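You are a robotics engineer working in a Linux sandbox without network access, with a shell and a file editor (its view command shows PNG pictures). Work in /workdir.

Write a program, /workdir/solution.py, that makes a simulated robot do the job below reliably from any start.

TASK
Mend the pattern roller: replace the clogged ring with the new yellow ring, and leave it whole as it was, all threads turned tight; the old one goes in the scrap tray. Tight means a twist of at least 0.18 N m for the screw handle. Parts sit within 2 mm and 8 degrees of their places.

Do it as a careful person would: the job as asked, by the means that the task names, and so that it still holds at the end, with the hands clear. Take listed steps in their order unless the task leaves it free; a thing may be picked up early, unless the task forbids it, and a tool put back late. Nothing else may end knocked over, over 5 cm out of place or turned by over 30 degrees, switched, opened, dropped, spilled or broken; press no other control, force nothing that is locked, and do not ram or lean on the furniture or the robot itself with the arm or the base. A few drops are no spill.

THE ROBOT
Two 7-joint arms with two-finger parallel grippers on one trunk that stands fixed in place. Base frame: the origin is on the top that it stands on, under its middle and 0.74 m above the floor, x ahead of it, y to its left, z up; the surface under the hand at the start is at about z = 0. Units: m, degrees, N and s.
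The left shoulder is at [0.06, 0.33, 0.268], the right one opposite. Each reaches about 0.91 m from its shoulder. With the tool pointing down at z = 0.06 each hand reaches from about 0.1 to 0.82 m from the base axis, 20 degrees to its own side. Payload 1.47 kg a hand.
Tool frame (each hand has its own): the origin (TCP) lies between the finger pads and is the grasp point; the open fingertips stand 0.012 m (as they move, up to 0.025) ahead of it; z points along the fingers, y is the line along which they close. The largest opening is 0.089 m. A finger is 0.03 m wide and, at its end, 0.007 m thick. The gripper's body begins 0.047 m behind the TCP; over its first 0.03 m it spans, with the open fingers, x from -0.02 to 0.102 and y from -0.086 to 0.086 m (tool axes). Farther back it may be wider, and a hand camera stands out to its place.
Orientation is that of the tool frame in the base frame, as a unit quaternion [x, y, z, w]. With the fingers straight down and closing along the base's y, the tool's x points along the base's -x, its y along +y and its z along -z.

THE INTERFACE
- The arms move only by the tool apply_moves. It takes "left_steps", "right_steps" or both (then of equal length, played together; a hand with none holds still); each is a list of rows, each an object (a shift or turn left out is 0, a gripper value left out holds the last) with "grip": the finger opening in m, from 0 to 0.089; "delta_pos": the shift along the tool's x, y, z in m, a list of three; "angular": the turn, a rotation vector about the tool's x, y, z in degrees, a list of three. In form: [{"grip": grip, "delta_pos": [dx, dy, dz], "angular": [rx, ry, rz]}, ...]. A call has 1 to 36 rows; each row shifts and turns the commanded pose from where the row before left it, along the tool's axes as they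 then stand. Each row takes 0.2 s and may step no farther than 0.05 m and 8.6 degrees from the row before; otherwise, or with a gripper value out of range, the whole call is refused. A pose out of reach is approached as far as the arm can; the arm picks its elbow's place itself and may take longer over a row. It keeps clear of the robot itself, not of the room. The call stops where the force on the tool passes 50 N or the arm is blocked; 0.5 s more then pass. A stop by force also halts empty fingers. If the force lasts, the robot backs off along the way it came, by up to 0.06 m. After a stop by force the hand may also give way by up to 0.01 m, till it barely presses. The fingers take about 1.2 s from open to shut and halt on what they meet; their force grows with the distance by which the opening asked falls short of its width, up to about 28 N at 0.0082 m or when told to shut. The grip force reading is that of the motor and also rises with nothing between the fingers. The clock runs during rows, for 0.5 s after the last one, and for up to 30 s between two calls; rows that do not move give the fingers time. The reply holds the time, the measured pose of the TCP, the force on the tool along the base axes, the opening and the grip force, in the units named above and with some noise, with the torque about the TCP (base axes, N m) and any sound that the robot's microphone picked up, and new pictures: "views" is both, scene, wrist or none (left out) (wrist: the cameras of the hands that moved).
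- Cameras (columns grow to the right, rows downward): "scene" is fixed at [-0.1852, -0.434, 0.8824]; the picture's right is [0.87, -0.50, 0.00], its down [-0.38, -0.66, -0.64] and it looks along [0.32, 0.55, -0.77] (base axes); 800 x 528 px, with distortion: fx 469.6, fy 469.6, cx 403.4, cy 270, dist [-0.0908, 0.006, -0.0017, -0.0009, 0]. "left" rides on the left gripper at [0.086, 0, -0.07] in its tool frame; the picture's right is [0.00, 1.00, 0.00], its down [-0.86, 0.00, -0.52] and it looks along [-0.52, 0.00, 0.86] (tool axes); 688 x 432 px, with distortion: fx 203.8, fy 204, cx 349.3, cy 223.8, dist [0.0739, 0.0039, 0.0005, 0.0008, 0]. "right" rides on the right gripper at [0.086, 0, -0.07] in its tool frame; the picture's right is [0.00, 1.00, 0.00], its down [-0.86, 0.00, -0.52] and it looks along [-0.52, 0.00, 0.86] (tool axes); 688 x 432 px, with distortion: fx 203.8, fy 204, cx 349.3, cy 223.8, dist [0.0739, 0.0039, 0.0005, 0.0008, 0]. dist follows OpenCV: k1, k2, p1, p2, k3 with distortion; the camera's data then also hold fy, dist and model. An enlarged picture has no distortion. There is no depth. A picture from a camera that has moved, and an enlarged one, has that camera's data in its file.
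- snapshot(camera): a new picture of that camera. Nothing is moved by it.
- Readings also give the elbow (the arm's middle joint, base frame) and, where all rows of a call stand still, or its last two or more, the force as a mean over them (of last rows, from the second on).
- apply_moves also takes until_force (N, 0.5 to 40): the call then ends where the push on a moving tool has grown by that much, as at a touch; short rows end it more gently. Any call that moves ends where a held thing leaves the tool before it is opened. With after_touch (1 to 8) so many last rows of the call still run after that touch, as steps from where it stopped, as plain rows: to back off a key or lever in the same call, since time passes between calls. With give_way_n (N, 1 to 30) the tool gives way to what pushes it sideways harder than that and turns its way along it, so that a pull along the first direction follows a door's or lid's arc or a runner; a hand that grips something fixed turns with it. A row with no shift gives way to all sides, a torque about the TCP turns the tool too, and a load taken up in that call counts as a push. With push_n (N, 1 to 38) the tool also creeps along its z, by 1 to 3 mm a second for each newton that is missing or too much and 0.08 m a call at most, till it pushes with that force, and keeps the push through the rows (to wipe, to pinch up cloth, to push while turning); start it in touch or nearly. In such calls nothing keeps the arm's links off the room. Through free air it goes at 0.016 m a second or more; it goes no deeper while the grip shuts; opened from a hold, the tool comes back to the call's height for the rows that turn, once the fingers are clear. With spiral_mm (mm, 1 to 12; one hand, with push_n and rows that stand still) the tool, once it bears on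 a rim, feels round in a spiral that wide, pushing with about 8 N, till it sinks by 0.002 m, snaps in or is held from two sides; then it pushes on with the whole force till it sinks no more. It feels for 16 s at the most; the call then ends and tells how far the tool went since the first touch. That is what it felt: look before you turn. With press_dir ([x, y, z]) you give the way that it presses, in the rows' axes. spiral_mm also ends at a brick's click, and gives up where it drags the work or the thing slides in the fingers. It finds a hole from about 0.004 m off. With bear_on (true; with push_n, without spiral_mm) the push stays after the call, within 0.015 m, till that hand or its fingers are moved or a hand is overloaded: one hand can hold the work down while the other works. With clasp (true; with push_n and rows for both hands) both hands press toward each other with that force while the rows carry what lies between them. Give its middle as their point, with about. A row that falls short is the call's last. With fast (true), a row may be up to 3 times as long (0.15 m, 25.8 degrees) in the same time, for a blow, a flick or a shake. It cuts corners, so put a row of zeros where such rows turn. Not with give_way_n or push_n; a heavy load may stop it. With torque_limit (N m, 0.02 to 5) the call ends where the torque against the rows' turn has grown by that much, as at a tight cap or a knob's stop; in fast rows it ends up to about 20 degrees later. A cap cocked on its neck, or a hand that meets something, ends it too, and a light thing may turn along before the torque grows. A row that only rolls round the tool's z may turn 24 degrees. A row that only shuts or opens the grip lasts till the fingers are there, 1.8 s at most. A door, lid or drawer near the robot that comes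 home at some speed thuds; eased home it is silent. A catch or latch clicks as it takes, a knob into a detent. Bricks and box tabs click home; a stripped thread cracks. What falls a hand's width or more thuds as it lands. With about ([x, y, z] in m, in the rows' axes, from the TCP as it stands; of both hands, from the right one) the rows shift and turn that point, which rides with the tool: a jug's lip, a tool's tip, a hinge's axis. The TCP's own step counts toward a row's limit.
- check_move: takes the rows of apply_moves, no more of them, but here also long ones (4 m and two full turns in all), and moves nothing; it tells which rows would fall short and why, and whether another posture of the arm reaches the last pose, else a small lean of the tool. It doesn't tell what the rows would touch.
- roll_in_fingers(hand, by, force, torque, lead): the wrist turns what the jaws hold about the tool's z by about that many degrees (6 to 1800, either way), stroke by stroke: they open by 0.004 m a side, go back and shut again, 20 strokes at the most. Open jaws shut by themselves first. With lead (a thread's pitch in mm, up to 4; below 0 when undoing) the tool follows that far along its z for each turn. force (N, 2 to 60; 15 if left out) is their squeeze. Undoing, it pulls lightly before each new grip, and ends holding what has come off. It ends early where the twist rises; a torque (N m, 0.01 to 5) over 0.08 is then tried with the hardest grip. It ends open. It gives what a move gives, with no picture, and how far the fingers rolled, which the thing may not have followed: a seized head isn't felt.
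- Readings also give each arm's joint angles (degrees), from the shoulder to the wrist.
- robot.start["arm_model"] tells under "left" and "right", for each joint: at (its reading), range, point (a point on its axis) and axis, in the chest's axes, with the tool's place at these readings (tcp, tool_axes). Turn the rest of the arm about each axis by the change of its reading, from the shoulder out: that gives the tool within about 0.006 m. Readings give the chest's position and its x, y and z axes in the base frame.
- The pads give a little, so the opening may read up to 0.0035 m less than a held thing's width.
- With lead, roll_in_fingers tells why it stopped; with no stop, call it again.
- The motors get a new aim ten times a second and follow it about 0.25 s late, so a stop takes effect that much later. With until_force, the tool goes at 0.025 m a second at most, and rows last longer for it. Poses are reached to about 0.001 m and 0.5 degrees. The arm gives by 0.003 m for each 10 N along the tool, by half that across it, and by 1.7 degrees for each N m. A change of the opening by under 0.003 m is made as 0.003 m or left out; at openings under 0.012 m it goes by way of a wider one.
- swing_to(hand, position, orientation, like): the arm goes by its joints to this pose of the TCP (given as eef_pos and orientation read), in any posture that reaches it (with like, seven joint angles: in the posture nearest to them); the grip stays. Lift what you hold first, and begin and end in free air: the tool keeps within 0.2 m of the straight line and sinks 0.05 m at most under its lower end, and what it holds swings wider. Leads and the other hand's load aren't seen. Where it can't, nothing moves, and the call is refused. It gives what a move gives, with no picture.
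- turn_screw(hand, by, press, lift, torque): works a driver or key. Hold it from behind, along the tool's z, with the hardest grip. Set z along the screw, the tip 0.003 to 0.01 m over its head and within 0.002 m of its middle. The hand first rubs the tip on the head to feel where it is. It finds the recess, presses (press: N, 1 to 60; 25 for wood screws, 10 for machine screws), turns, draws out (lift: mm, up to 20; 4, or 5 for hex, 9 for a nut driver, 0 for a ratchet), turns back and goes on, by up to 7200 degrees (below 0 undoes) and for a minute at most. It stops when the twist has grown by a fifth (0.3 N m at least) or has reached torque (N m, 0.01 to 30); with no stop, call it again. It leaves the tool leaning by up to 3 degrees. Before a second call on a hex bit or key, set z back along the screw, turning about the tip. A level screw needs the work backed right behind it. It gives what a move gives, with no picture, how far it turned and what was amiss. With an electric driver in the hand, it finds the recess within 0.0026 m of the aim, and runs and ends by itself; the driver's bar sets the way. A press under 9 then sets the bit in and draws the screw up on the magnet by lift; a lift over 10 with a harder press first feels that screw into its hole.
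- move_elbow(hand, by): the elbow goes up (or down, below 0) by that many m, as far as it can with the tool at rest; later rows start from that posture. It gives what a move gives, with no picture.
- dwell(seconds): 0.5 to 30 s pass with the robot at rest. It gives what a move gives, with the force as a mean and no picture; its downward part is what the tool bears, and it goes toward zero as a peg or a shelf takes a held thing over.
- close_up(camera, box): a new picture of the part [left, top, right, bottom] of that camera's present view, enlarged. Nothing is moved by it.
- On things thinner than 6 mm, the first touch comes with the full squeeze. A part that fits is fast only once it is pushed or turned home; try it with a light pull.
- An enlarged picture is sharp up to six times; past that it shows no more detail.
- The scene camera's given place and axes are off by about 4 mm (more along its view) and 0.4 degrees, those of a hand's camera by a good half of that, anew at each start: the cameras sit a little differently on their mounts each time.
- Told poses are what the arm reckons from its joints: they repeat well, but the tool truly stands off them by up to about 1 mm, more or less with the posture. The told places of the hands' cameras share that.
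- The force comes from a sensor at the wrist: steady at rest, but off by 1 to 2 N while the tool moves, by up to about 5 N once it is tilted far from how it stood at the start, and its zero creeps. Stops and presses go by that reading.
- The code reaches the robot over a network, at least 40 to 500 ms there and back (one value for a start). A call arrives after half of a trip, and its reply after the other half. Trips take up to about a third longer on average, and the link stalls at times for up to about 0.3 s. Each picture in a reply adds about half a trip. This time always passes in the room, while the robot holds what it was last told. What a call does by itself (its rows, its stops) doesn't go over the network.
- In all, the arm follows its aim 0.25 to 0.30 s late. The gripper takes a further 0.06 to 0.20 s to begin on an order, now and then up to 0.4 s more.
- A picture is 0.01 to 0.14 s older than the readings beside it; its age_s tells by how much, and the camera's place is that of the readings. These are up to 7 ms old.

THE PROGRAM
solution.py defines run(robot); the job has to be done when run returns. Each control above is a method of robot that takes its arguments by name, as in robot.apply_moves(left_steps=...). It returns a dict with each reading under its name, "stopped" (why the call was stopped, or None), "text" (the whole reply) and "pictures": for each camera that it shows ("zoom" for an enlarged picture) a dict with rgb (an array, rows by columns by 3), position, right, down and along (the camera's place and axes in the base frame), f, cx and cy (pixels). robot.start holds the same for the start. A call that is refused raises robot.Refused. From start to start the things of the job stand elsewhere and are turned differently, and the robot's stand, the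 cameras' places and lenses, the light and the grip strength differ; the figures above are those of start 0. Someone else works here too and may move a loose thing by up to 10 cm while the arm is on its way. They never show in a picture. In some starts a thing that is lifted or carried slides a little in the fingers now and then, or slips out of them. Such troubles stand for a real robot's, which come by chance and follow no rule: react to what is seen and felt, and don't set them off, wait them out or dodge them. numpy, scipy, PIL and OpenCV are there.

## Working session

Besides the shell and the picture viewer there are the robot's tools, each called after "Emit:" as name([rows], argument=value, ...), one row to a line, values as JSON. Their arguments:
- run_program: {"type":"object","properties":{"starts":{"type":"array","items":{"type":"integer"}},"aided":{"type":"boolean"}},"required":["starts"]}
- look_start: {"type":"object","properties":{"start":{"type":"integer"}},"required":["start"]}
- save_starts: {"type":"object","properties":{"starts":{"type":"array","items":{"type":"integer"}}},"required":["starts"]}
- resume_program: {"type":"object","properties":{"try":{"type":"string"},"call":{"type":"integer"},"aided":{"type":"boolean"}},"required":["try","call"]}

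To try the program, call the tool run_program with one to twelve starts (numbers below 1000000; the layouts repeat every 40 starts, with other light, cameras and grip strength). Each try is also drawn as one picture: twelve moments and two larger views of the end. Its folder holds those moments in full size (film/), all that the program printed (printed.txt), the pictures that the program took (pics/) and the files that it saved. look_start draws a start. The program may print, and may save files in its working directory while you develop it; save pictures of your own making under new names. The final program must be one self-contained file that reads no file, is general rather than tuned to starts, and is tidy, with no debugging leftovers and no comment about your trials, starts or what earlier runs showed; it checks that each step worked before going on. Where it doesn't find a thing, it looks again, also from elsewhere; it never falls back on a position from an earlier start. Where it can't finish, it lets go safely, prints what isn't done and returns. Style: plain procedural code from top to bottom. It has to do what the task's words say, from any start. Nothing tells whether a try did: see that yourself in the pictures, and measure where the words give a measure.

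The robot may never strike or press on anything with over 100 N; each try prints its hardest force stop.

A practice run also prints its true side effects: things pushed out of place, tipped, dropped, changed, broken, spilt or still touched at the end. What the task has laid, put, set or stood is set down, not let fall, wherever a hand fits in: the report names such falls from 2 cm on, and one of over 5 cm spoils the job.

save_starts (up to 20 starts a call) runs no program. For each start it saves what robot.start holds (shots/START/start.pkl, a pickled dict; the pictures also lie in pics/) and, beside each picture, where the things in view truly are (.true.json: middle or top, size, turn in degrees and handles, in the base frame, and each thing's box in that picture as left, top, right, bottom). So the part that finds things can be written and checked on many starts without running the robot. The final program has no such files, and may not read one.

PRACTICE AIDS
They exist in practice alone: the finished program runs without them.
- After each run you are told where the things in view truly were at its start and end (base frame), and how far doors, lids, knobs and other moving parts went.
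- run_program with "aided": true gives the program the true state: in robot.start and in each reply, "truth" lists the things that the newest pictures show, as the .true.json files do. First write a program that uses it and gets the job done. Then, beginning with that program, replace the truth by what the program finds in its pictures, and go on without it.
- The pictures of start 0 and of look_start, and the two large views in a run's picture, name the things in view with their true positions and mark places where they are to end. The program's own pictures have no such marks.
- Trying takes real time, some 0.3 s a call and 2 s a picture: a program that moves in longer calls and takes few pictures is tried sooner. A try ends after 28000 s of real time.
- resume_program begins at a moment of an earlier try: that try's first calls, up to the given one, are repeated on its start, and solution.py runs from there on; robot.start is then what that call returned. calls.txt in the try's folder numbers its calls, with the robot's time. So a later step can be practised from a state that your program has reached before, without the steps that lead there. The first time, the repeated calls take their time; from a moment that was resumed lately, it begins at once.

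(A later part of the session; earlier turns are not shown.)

Emit:
run_program(starts=[142,143,144,145,146,147,148,149,151,152,153,154])

```text
start 142: the program ran to its end; ended at 828 s after 505 calls; force stops 0; side effects: none; picture: runs/067_start142/film.png
truly, at the start (base frame, m): green ring middle [0.13, 0.14, 0.071], turned -90.0 degrees; yellow ring middle [0.229, 0.0, 0.009], turned 173.0 degrees; blue ring middle [0.13, 0.14, 0.125], turned -90.0 degrees; red ring middle [0.13, 0.14, 0.152], turned -90.0 degrees; screw handle middle [0.13, 0.14, 0.188], turned -90.0 degrees; clogged ring middle [0.13, 0.14, 0.098], turned -90.0 degrees; scrap top [0.08, -0.16, 0.004], turned -90.0 degrees; pattern roller leaflet middle [0.451, 0.009, 0.133], turned -92.0 degrees
truly, at the end (base frame, m): green ring middle [0.13, 0.14, 0.071], turned -93.0 degrees; yellow ring middle [0.13, 0.141, 0.098], turned 158.0 degrees; blue ring middle [0.13, 0.14, 0.125], turned -93.0 degrees; red ring middle [0.129, 0.14, 0.152], turned -89.0 degrees; screw handle middle [0.13, 0.14, 0.188], turned 12.0 degrees; clogged ring middle [0.077, -0.161, 0.013], turned -18.0 degrees; scrap top [0.08, -0.16, 0.004], turned -90.0 degrees; oblong tile middle [0.15, 0.77, 0.006], turned -55.0 degrees; pattern roller leaflet middle [0.451, 0.009, 0.133], turned -92.0 degrees; round tile middle [0.07, 0.77, 0.006], turned -90.0 degrees; jumbo hangtag middle [0.125, 0.92, 0.017], turned -90.0 degrees; square tile middle [0.07, 0.7, 0.006], turned -65.0 degrees; triangular tile middle [0.152, 0.631, 0.006], turned -70.0 degrees; oval tile middle [0.07, 0.63, 0.006], turned -120.0 degrees; scrap tray middle [0.08, -0.16, 0.011], turned -90.0 degrees; hangtag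 leaflet middle [0.439, 0.92, 0.133], turned -90.0 degrees
The handle took 6.1 turns and a twist of 0.32 N m.
The roller is mended: the yellow ring is in, the handle is tight, the clogged ring is in the tray.

start 143: the program ran to its end; ended at 965 s after 692 calls; force stops 0; side effects: none; picture: runs/067_start143/film.png
truly, at the start (base frame, m): green ring middle [0.08, 0.09, 0.071], turned -90.0 degrees; yellow ring middle [0.146, -0.015, 0.009], turned -26.0 degrees; blue ring middle [0.08, 0.09, 0.125], turned -90.0 degrees; red ring middle [0.08, 0.09, 0.152], turned -90.0 degrees; screw handle middle [0.08, 0.09, 0.188], turned -90.0 degrees; clogged ring middle [0.08, 0.09, 0.098], turned -90.0 degrees; scrap top [0.108, -0.145, 0.004], turned 40.0 degrees; pattern roller leaflet middle [0.312, 0.154, 0.133], turned -91.0 degrees; green page middle [0.12, -0.485, 0.018], turned -90.0 degrees
truly, at the end (base frame, m): green ring middle [0.08, 0.09, 0.071], turned -93.0 degrees; yellow ring middle [0.08, 0.09, 0.098], turned -56.0 degrees; blue ring middle [0.08, 0.09, 0.125], turned -93.0 degrees; red ring middle [0.08, 0.09, 0.152], turned -93.0 degrees; screw handle middle [0.08, 0.09, 0.188], turned 5.0 degrees; clogged ring middle [0.105, -0.146, 0.013], turned -19.0 degrees; scrap top [0.108, -0.145, 0.004], turned 40.0 degrees; pattern roller leaflet middle [0.312, 0.154, 0.133], turned -91.0 degrees; jumbo hangtag middle [0.075, 0.87, 0.017], turned -90.0 degrees; oblong tile middle [0.1, 0.72, 0.006], turned -55.0 degrees; hangtag leaflet middle [0.389, 0.87, 0.133], turned -90.0 degrees; arched tile middle [0.1, 0.65, 0.006], turned -110.0 degrees; scrap tray middle [0.108, -0.145, 0.011], turned 40.0 degrees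; triangular tile middle [0.102, 0.581, 0.006], turned -70.0 degrees
The handle took 6.2 turns and a twist of 0.32 N m.
The roller is mended: the yellow ring is in, the handle is tight, the clogged ring is in the tray.

start 144: the program ran to its end; ended at 817 s after 511 calls; force stops 0; side effects: none; picture: runs/067_start144/film.png
truly, at the start (base frame, m): green ring middle [0.13, 0.14, 0.071], turned -90.0 degrees; yellow ring middle [0.112, -0.041, 0.009], turned 164.0 degrees; blue ring middle [0.13, 0.14, 0.125], turned -90.0 degrees; red ring middle [0.13, 0.14, 0.152], turned -90.0 degrees; screw handle middle [0.13, 0.14, 0.188], turned -90.0 degrees; clogged ring middle [0.13, 0.14, 0.098], turned -90.0 degrees; scrap top [0.08, -0.16, 0.004], turned -90.0 degrees; pattern roller leaflet middle [0.414, 0.075, 0.133], turned -87.0 degrees; roller spindle middle [0.13, 0.14, 0.091], turned -90.0 degrees
truly, at the end (base frame, m): green ring middle [0.13, 0.14, 0.071], turned -93.0 degrees; yellow ring middle [0.13, 0.14, 0.098], turned 135.0 degrees; blue ring middle [0.129, 0.14, 0.125], turned -93.0 degrees; red ring middle [0.129, 0.14, 0.152], turned -94.0 degrees; screw handle middle [0.13, 0.14, 0.188], turned 7.0 degrees; clogged ring middle [0.073, -0.16, 0.013], turned -17.0 degrees; scrap top [0.08, -0.16, 0.004], turned -90.0 degrees; roller spindle middle [0.13, 0.14, 0.091], turned -93.0 degrees; pattern roller leaflet middle [0.414, 0.075, 0.133], turned -87.0 degrees; oblong tile middle [0.15, 0.77, 0.006], turned -55.0 degrees; round tile middle [0.07, 0.77, 0.006], turned -90.0 degrees; arched tile middle [0.15, 0.7, 0.006], turned -110.0 degrees; jumbo hangtag middle [0.125, 0.92, 0.017], turned -90.0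 degrees; square tile middle [0.07, 0.7, 0.006], turned -65.0 degrees; triangular tile middle [0.152, 0.631, 0.006], turned -70.0 degrees; oval tile middle [0.07, 0.63, 0.006], turned -120.0 degrees
The handle took 6.2 turns and a twist of 0.33 N m.
The roller is mended: the yellow ring is in, the handle is tight, the clogged ring is in the tray.

start 145: the program ran to its end; ended at 795 s after 487 calls; force stops 0; side effects: none; picture: runs/067_start145/film.png
truly, at the start (base frame, m): green ring middle [0.18, 0.04, 0.071], turned -90.0 degrees; yellow ring middle [0.274, -0.081, 0.009], turned 13.0 degrees; blue ring middle [0.18, 0.04, 0.125], turned -90.0 degrees; red ring middle [0.18, 0.04, 0.152], turned -90.0 degrees; screw handle middle [0.18, 0.04, 0.188], turned -90.0 degrees; clogged ring middle [0.18, 0.04, 0.098], turned -90.0 degrees; scrap top [0.222, -0.193, 0.004], turned 17.0 degrees; pattern roller leaflet middle [0.49, 0.086, 0.133], turned -87.0 degrees; scrap tray middle [0.222, -0.193, 0.011], turned 17.0 degrees; roller spindle middle [0.18, 0.04, 0.091], turned -90.0 degrees
truly, at the end (base frame, m): green ring middle [0.18, 0.04, 0.071], turned -93.0 degrees; yellow ring middle [0.18, 0.039, 0.098], turned 13.0 degrees; blue ring middle [0.18, 0.04, 0.125], turned -94.0 degrees; red ring middle [0.18, 0.039, 0.152], turned -95.0 degrees; screw handle middle [0.18, 0.04, 0.188], turned 22.0 degrees; clogged ring middle [0.222, -0.191, 0.013], turned -62.0 degrees; scrap top [0.222, -0.193, 0.004], turned 17.0 degrees; jumbo hangtag middle [0.175, 0.82, 0.017], turned -90.0 degrees; pattern roller leaflet middle [0.49, 0.086, 0.133], turned -87.0 degrees; oblong tile middle [0.2, 0.67, 0.006], turned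 -55.0 degrees; arched tile middle [0.2, 0.6, 0.006], turned -110.0 degrees
The handle took 6.1 turns and a twist of 0.32 N m.
The roller is mended: the yellow ring is in, the handle is tight, the clogged ring is in the tray.

start 146: the program ran to its end; ended at 940 s after 510 calls; force stops 0; side effects: none; picture: runs/067_start146/film.png
truly, at the start (base frame, m): green ring middle [0.13, 0.14, 0.071], turned -90.0 degrees; spacer middle [0.13, 0.14, 0.084], turned -90.0 degrees; yellow ring middle [0.22, -0.025, 0.009], turned 121.0 degrees; spacer middle [0.13, 0.14, 0.111], turned -90.0 degrees; blue ring middle [0.13, 0.14, 0.125], turned -90.0 degrees; spacer middle [0.13, 0.14, 0.138], turned -90.0 degrees; red ring middle [0.13, 0.14, 0.152], turned -90.0 degrees; screw handle middle [0.13, 0.14, 0.188], turned -90.0 degrees; clogged ring middle [0.13, 0.14, 0.098], turned -90.0 degrees; pattern roller leaflet middle [0.452, 0.138, 0.133], turned -86.0 degrees
truly, at the end (base frame, m): green ring middle [0.13, 0.14, 0.071], turned -89.0 degrees; spacer middle [0.13, 0.14, 0.084], turned -89.0 degrees; yellow ring middle [0.13, 0.141, 0.098], turned 95.0 degrees; spacer middle [0.13, 0.141, 0.111], turned -90.0 degrees; blue ring middle [0.13, 0.141, 0.125], turned -90.0 degrees; spacer middle [0.13, 0.141, 0.138], turned -91.0 degrees; red ring middle [0.13, 0.141, 0.152], turned -90.0 degrees; screw handle middle [0.13, 0.14, 0.188], turned 11.0 degrees; clogged ring middle [0.077, -0.161, 0.013], turned -19.0 degrees; scrap top [0.08, -0.16, 0.004], turned -90.0 degrees; roller spindle middle [0.13, 0.14, 0.091], turned -90.0 degrees; pattern roller leaflet middle [0.452, 0.138, 0.133], turned -86.0 degrees; oblong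 tile middle [0.15, 0.77, 0.006], turned -55.0 degrees; arched tile middle [0.15, 0.7, 0.006], turned -110.0 degrees; jumbo hangtag middle [0.125, 0.92, 0.017], turned -90.0 degrees; triangular tile middle [0.152, 0.631, 0.006], turned -70.0 degrees
The handle took 6.2 turns and a twist of 0.43 N m.
The roller is mended: the yellow ring is in, the handle is tight, the clogged ring is in the tray.

start 147: the program ran to its end; ended at 916 s after 539 calls; force stops 0; side effects: none; picture: runs/067_start147/film.png
truly, at the start (base frame, m): green ring middle [0.18, 0.09, 0.071], turned -90.0 degrees; yellow ring middle [0.252, -0.029, 0.009], turned 5.0 degrees; blue ring middle [0.18, 0.09, 0.125], turned -90.0 degrees; spacer middle [0.18, 0.09, 0.138], turned -90.0 degrees; red ring middle [0.18, 0.09, 0.152], turned -90.0 degrees; screw handle middle [0.18, 0.09, 0.188], turned -90.0 degrees; clogged ring middle [0.18, 0.09, 0.098], turned -90.0 degrees; scrap top [0.226, -0.163, 0.004], turned -88.0 degrees; pattern roller leaflet middle [0.448, 0.009, 0.133], turned -103.0 degrees; roller spindle middle [0.18, 0.09, 0.091], turned -90.0 degrees; scrap tray middle [0.226, -0.163, 0.011], turned -88.0 degrees
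truly, at the end (base frame, m): green ring middle [0.18, 0.09, 0.071], turned -93.0 degrees; yellow ring middle [0.18, 0.09, 0.098], turned 21.0 degrees; blue ring middle [0.18, 0.09, 0.125], turned -93.0 degrees; red ring middle [0.18, 0.09, 0.152], turned -94.0 degrees; screw handle middle [0.18, 0.09, 0.188], turned 2.0 degrees; clogged ring middle [0.225, -0.16, 0.013], turned -92.0 degrees; scrap top [0.226, -0.163, 0.004], turned -88.0 degrees; roller spindle middle [0.18, 0.09, 0.091], turned -93.0 degrees; pattern roller leaflet middle [0.448, 0.009, 0.133], turned -103.0 degrees; jumbo hangtag middle [0.175, 0.87, 0.017], turned -90.0 degrees; round tile middle [0.12, 0.72, 0.006], turned -90.0 degrees; oblong tile middle [0.2, 0.72, 0.006], turned -55.0 degrees; square tile middle [0.12, 0.65, 0.006], turned -65.0 degrees; arched tile middle [0.2, 0.65, 0.006], turned -110.0 degrees; scrap tray middle [0.226, -0.163, 0.011], turned -88.0 degrees; oval tile middle [0.12, 0.58, 0.006], turned -120.0 degrees
Looking again: the fingers did not get round the yellow ring
The handle took 6.2 turns and a twist of 0.36 N m.
The roller is mended: the yellow ring is in, the handle is tight, the clogged ring is in the tray.

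start 148: the program ran to its end; ended at 825 s after 503 calls; force stops 0; side effects: none; picture: runs/067_start148/film.png
truly, at the start (base frame, m): green ring middle [0.13, 0.14, 0.071], turned -90.0 degrees; yellow ring middle [0.184, -0.003, 0.009], turned -113.0 degrees; blue ring middle [0.13, 0.14, 0.125], turned -90.0 degrees; red ring middle [0.13, 0.14, 0.152], turned -90.0 degrees; screw handle middle [0.13, 0.14, 0.188], turned -90.0 degrees; clogged ring middle [0.13, 0.14, 0.098], turned -90.0 degrees; scrap top [0.08, -0.16, 0.004], turned -90.0 degrees; pattern roller leaflet middle [0.435, 0.015, 0.133], turned -85.0 degrees; triangular tile middle [0.152, 0.631, 0.006], turned -70.0 degrees
truly, at the end (base frame, m): green ring middle [0.13, 0.14, 0.071], turned -93.0 degrees; yellow ring middle [0.13, 0.141, 0.098], turned -142.0 degrees; blue ring middle [0.129, 0.14, 0.125], turned -93.0 degrees; red ring middle [0.129, 0.14, 0.152], turned -94.0 degrees; screw handle middle [0.13, 0.14, 0.188], turned 8.0 degrees; clogged ring middle [0.08, -0.161, 0.013], turned -33.0 degrees; scrap top [0.08, -0.16, 0.004], turned -90.0 degrees; pattern roller leaflet middle [0.435, 0.015, 0.133], turned -85.0 degrees; oblong tile middle [0.15, 0.77, 0.006], turned -55.0 degrees; round tile middle [0.07, 0.77, 0.006], turned -90.0 degrees; arched tile middle [0.15, 0.7, 0.006], turned -110.0 degrees; jumbo hangtag middle [0.125, 0.92, 0.017], turned -90.0 degrees; square tile middle [0.07, 0.7, 0.006], turned -65.0 degrees; triangular tile middle [0.152, 0.631, 0.006], turned -70.0 degrees; oval tile middle [0.07, 0.63, 0.006], turned -120.0 degrees; scrap tray middle [0.08, -0.16, 0.011], turned -90.0 degrees
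The handle took 6.1 turns and a twist of 0.32 N m.
The roller is mended: the yellow ring is in, the handle is tight, the clogged ring is in the tray.

start 149: the program ran to its end; ended at 1070 s after 543 calls; force stops 0; side effects: none; picture: runs/067_start149/film.png
truly, at the start (base frame, m): green ring middle [0.13, 0.04, 0.071], turned -90.0 degrees; yellow ring middle [0.233, -0.01, 0.009], turned -53.0 degrees; blue ring middle [0.13, 0.04, 0.125], turned -90.0 degrees; spacer middle [0.13, 0.04, 0.138], turned -90.0 degrees; red ring middle [0.13, 0.04, 0.152], turned -90.0 degrees; screw handle middle [0.13, 0.04, 0.188], turned -90.0 degrees; clogged ring middle [0.13, 0.04, 0.098], turned -90.0 degrees; scrap top [0.153, -0.172, 0.004], turned 46.0 degrees; pattern roller leaflet middle [0.405, 0.111, 0.133], turned -85.0 degrees; scrap tray middle [0.153, -0.172, 0.011], turned 46.0 degrees; roller spindle middle [0.13, 0.04, 0.091], turned -90.0 degrees
truly, at the end (base frame, m): green ring middle [0.13, 0.04, 0.071], turned -93.0 degrees; yellow ring middle [0.13, 0.04, 0.098], turned -52.0 degrees; blue ring middle [0.13, 0.04, 0.125], turned -94.0 degrees; spacer middle [0.13, 0.041, 0.138], turned -95.0 degrees; red ring middle [0.13, 0.041, 0.152], turned -90.0 degrees; screw handle middle [0.13, 0.04, 0.188], turned 4.0 degrees; clogged ring middle [0.149, -0.172, 0.013], turned -30.0 degrees; scrap top [0.153, -0.172, 0.004], turned 46.0 degrees; roller spindle middle [0.13, 0.04, 0.091], turned -93.0 degrees; pattern roller leaflet middle [0.405, 0.111, 0.133], turned -85.0 degrees; jumbo hangtag middle [0.125, 0.82, 0.017], turned -90.0 degrees; oblong tile middle [0.15, 0.67, 0.006], turned -55.0 degrees; hangtag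 leaflet middle [0.439, 0.82, 0.133], turned -90.0 degrees; arched tile middle [0.15, 0.6, 0.006], turned -110.0 degrees; scrap tray middle [0.153, -0.172, 0.011], turned 46.0 degrees
Looking again: the fingers did not close on the yellow ring
The handle took 6.2 turns and a twist of 0.38 N m.
The roller is mended: the yellow ring is in, the handle is tight, the clogged ring is in the tray.

start 151: the program ran to its end; ended at 1083 s after 528 calls; force stops 0; side effects: none; picture: runs/067_start151/film.png
truly, at the start (base frame, m): green ring middle [0.18, 0.09, 0.071], turned -90.0 degrees; spacer middle [0.18, 0.09, 0.084], turned -90.0 degrees; yellow ring middle [0.23, -0.036, 0.009], turned 21.0 degrees; spacer middle [0.18, 0.09, 0.111], turned -90.0 degrees; blue ring middle [0.18, 0.09, 0.125], turned -90.0 degrees; spacer middle [0.18, 0.09, 0.138], turned -90.0 degrees; red ring middle [0.18, 0.09, 0.152], turned -90.0 degrees; screw handle middle [0.18, 0.09, 0.188], turned -90.0 degrees; clogged ring middle [0.18, 0.09, 0.098], turned -90.0 degrees; scrap top [0.24, -0.157, 0.004], turned 145.0 degrees; pattern roller leaflet middle [0.463, 0.192, 0.133], turned -104.0 degrees; roller spindle middle [0.18, 0.09, 0.091], turned -90.0 degrees; scrap tray middle [0.24, -0.157, 0.011], turned 145.0 degrees
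truly, at the end (base frame, m): green ring middle [0.18, 0.09, 0.071], turned -93.0 degrees; spacer middle [0.18, 0.09, 0.084], turned -93.0 degrees; yellow ring middle [0.18, 0.09, 0.098], turned 6.0 degrees; spacer middle [0.18, 0.09, 0.111], turned -92.0 degrees; blue ring middle [0.179, 0.09, 0.125], turned -37.0 degrees; spacer middle [0.179, 0.09, 0.138], turned -94.0 degrees; red ring middle [0.179, 0.09, 0.152], turned -94.0 degrees; screw handle middle [0.18, 0.09, 0.188], turned 4.0 degrees; clogged ring middle [0.238, -0.155, 0.013], turned -78.0 degrees; scrap top [0.24, -0.157, 0.004], turned 145.0 degrees; roller spindle middle [0.18, 0.09, 0.091], turned -93.0 degrees; pattern roller leaflet middle [0.463, 0.192, 0.133], turned -104.0 degrees; jumbo hangtag middle [0.175, 0.87, 0.017], turned -90.0 degrees; round tile middle [0.12, 0.72, 0.006], turned -90.0 degrees; oblong tile middle [0.2, 0.72, 0.006], turned -55.0 degrees; square tile middle [0.12, 0.65, 0.006], turned -65.0 degrees
Looking again: the blue ring is no longer where it was
The handle took 6.2 turns and a twist of 0.33 N m.
The roller is mended: the yellow ring is in, the handle is tight, the clogged ring is in the tray.

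start 152: the program ran to its end; ended at 846 s after 528 calls; force stops 0; side effects: none; picture: runs/067_start152/film.png
truly, at the start (base frame, m): green ring middle [0.18, 0.09, 0.071], turned -90.0 degrees; spacer middle [0.18, 0.09, 0.084], turned -90.0 degrees; yellow ring middle [0.221, -0.052, 0.009], turned -76.0 degrees; spacer middle [0.18, 0.09, 0.111], turned -90.0 degrees; blue ring middle [0.18, 0.09, 0.125], turned -90.0 degrees; spacer middle [0.18, 0.09, 0.138], turned -90.0 degrees; red ring middle [0.18, 0.09, 0.152], turned -90.0 degrees; screw handle middle [0.18, 0.09, 0.188], turned -90.0 degrees; clogged ring middle [0.18, 0.09, 0.098], turned -90.0 degrees; scrap top [0.205, -0.169, 0.004], turned -180.0 degrees; pattern roller leaflet middle [0.429, 0.213, 0.133], turned -99.0 degrees; roller spindle middle [0.18, 0.09, 0.091], turned -90.0 degrees
truly, at the end (base frame, m): green ring middle [0.18, 0.09, 0.071], turned -93.0 degrees; spacer middle [0.18, 0.09, 0.084], turned -93.0 degrees; yellow ring middle [0.18, 0.091, 0.098], turned -105.0 degrees; spacer middle [0.18, 0.09, 0.111], turned -91.0 degrees; blue ring middle [0.18, 0.09, 0.125], turned -103.0 degrees; spacer middle [0.18, 0.09, 0.138], turned -92.0 degrees; red ring middle [0.18, 0.09, 0.152], turned -92.0 degrees; screw handle middle [0.18, 0.09, 0.188], turned 9.0 degrees; clogged ring middle [0.203, -0.163, 0.013], turned -48.0 degrees; scrap top [0.205, -0.169, 0.004], turned -180.0 degrees; roller spindle middle [0.18, 0.09, 0.091], turned -93.0 degrees; pattern roller leaflet middle [0.429, 0.213, 0.133], turned -99.0 degrees; jumbo hangtag middle [0.175, 0.87, 0.017], turned -90.0 degrees; round tile middle [0.12, 0.72, 0.006], turned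 -90.0 degrees; oblong tile middle [0.2, 0.72, 0.006], turned -55.0 degrees; square tile middle [0.12, 0.65, 0.006], turned -65.0 degrees
Looking again: the fingers did not close on the blue ring
The handle took 6.1 turns and a twist of 0.32 N m.
The roller is mended: the yellow ring is in, the handle is tight, the clogged ring is in the tray.

start 153: the program ran to its end; ended at 884 s after 505 calls; force stops 0; side effects: none; picture: runs/067_start153/film.png
truly, at the start (base frame, m): green ring middle [0.18, 0.14, 0.071], turned -90.0 degrees; yellow ring middle [0.029, 0.13, 0.009], turned -130.0 degrees; blue ring middle [0.18, 0.14, 0.125], turned -90.0 degrees; red ring middle [0.18, 0.14, 0.152], turned -90.0 degrees; screw handle middle [0.18, 0.14, 0.188], turned -90.0 degrees; clogged ring middle [0.18, 0.14, 0.098], turned -90.0 degrees; scrap top [0.13, -0.16, 0.004], turned -90.0 degrees; pattern roller leaflet middle [0.426, 0.025, 0.133], turned -95.0 degrees; triangular tile middle [0.202, 0.631, 0.006], turned -70.0 degrees; arched tile middle [0.2, 0.7, 0.006], turned -110.0 degrees; oval tile middle [0.12, 0.63, 0.006], turned -120.0 degrees
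truly, at the end (base frame, m): green ring middle [0.18, 0.14, 0.071], turned -93.0 degrees; yellow ring middle [0.18, 0.14, 0.098], turned -121.0 degrees; blue ring middle [0.181, 0.14, 0.125], turned -92.0 degrees; red ring middle [0.181, 0.14, 0.152], turned -93.0 degrees; screw handle middle [0.18, 0.14, 0.188], turned 10.0 degrees; clogged ring middle [0.125, -0.155, 0.013], turned -33.0 degrees; scrap top [0.13, -0.16, 0.004], turned -90.0 degrees; pattern roller leaflet middle [0.426, 0.025, 0.133], turned -95.0 degrees; round tile middle [0.12, 0.77, 0.006], turned -90.0 degrees; oblong tile middle [0.2, 0.77, 0.006], turned -55.0 degrees; square tile middle [0.12, 0.7, 0.006], turned -65.0 degrees; arched tile middle [0.2, 0.7, 0.006], turned -110.0 degrees; jumbo hangtag middle [0.175, 0.92, 0.017], turned -90.0 degrees; oval tile middle [0.12, 0.63, 0.006], turned -120.0 degrees; triangular tile middle [0.202, 0.631, 0.006], turned -70.0 degrees; scrap tray middle [0.13, -0.16, 0.011], turned -90.0 degrees
The handle took 6.1 turns and a twist of 0.32 N m.
The roller is mended: the yellow ring is in, the handle is tight, the clogged ring is in the tray.

start 154: the program ran to its end; ended at 829 s after 503 calls; force stops 0; side effects: none; picture: runs/067_start154/film.png
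truly, at the start (base frame, m): green ring middle [0.18, 0.09, 0.071], turned -90.0 degrees; yellow ring middle [0.171, -0.026, 0.009], turned 13.0 degrees; blue ring middle [0.18, 0.09, 0.125], turned -90.0 degrees; red ring middle [0.18, 0.09, 0.152], turned -90.0 degrees; screw handle middle [0.18, 0.09, 0.188], turned -90.0 degrees; clogged ring middle [0.18, 0.09, 0.098], turned -90.0 degrees; scrap top [0.217, -0.167, 0.004], turned 134.0 degrees; pattern roller leaflet middle [0.441, 0.181, 0.133], turned -74.0 degrees; scrap tray middle [0.217, -0.167, 0.011], turned 134.0 degrees; roller spindle middle [0.18, 0.09, 0.091], turned -90.0 degrees
truly, at the end (base frame, m): green ring middle [0.18, 0.09, 0.071], turned -93.0 degrees; yellow ring middle [0.18, 0.09, 0.098], turned -19.0 degrees; blue ring middle [0.18, 0.09, 0.125], turned -93.0 degrees; red ring middle [0.18, 0.091, 0.152], turned -76.0 degrees; screw handle middle [0.18, 0.09, 0.188], turned 32.0 degrees; clogged ring middle [0.213, -0.166, 0.013], turned -50.0 degrees; scrap top [0.217, -0.167, 0.004], turned 134.0 degrees; pattern roller leaflet middle [0.441, 0.181, 0.133], turned -74.0 degrees; jumbo hangtag middle [0.175, 0.87, 0.017], turned -90.0 degrees; oblong tile middle [0.2, 0.72, 0.006], turned -55.0 degrees; square tile middle [0.12, 0.65, 0.006], turned -65.0 degrees; arched tile middle [0.2, 0.65, 0.006], turned -110.0 degrees; scrap tray middle [0.217, -0.167, 0.011], turned 134.0 degrees; triangular tile middle [0.202, 0.581, 0.006], turned -70.0 degrees
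Looking again: something is in the way of the red ring
Looking again: the red ring slipped out of the fingers
The handle took 6.1 turns and a twist of 0.36 N m.
The roller is mended: the yellow ring is in, the handle is tight, the clogged ring is in the tray.
```

```bash
cd /workdir && ls runs/067_start154/pics | grep png | sed -n 12,30p | tr '\n' ' '; python3 - <<'EOF'
from PIL import Image, ImageDraw
import glob
fs=sorted(glob.glob('runs/067_start154/pics/*_zoom.png'))[5:11]
W=Image.new('RGB',(3*520,2*327))
for i,f in enumerate(fs):
    im=Image.open(f).convert('RGB').resize((520,327)); ImageDraw.Draw(im).text((5,5),f[-12:],fill='white'); W.paste(im,(i%3*520,i//3*327))
W.save('/tmp/m.png')
EOF
grep -n "close_up\|snapshot" runs/067_start154/calls.txt | sed -n 9,22p | tr '\n' ' '
```

```text
055_zoom.png 155_zoom.png 165_zoom.png 179_zoom.png 193_right.png 197_right.png 201_right.png 205_right.png 211_zoom.png 224_zoom.png 234_zoom.png 247_zoom.png 256_zoom.png 269_zoom.png 279_zoom.png 288_right.png 291_zoom.png 301_zoom.png 314_zoom.png 45:45 69.1 s close_up 126:126 233.7 s close_up 135:135 247.8 s close_up 147:147 266.1 s close_up 160:160 285.6 s snapshot 164:164 289.1 s snapshot 168:168 292.6 s snapshot 172:172 296.1 s snapshot 177:177 303.6 s close_up 189:189 322.8 s close_up 198:198 335.7 s close_up 210:210 356.5 s close_up 219:219 369.7 s close_up 231:231 391.0 s close_up 
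```

View /tmp/m.png

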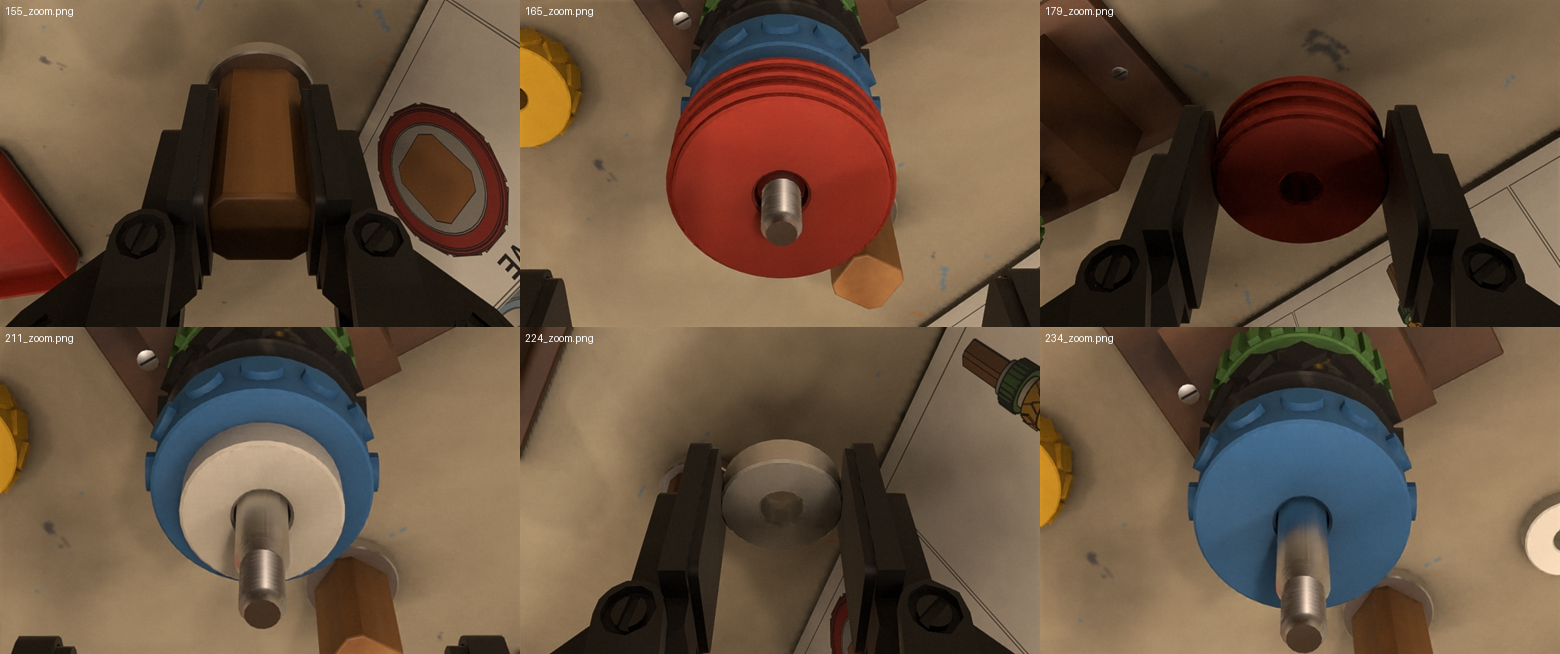

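```bash
cd /workdir && cmp solution.py final_f.py && echo same && wc -l solution.py && python3 -m py_compile solution.py && echo compiles && grep -nE "open\(|truth|pickle|imwrite|\.save\(|start [0-9]+" solution.py | head; sed -n 1,25p solution.py
```

```text
same
1507 solution.py
compiles
"""Mend the pattern roller: strip the spindle down to the clogged ring, scrap that ring,
thread on the yellow one, rebuild the stack and screw the handle tight.

A pose is [x, y, z, yaw, tilt]: yaw is the bearing of the camera's side of the hand, and
tilt raises that side from the fingers-down attitude. A part's place is the middle of its foot;
a loose part's is the point of the table under it, and a fallen handle's yaw is the bearing of its top.
"""
import itertools

import cv2
import numpy as np
from scipy import ndimage
from scipy.spatial.transform import Rotation

UP = np.array([0.0, 0.0, 1.0])
SIDES = {'left': -1, 'right': 1}

# The parts: form, colour, outer radius, height, width in the jaws, height of the foot on the spindle.
PARTS = {
    'handle': dict(form='handle', colour='wood', radius=0.018, height=0.054, width=0.024, seat=0.161),
    'red ring': dict(form='ring', colour='red', radius=0.024, height=0.018, width=0.048, seat=0.143),
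    'upper spacer': dict(form='spacer', colour='white', radius=0.016, height=0.009, width=0.032, seat=0.134),
    'blue ring': dict(form='ring', colour='blue', radius=0.024, height=0.018, width=0.048, seat=0.116),
    'lower spacer': dict(form='spacer', colour='white', radius=0.016, height=0.009, width=0.032, seat=0.107),
    'clogged ring': dict(form='ring', colour='grey', radius=0.024, height=0.018, width=0.048, seat=0.089),
```

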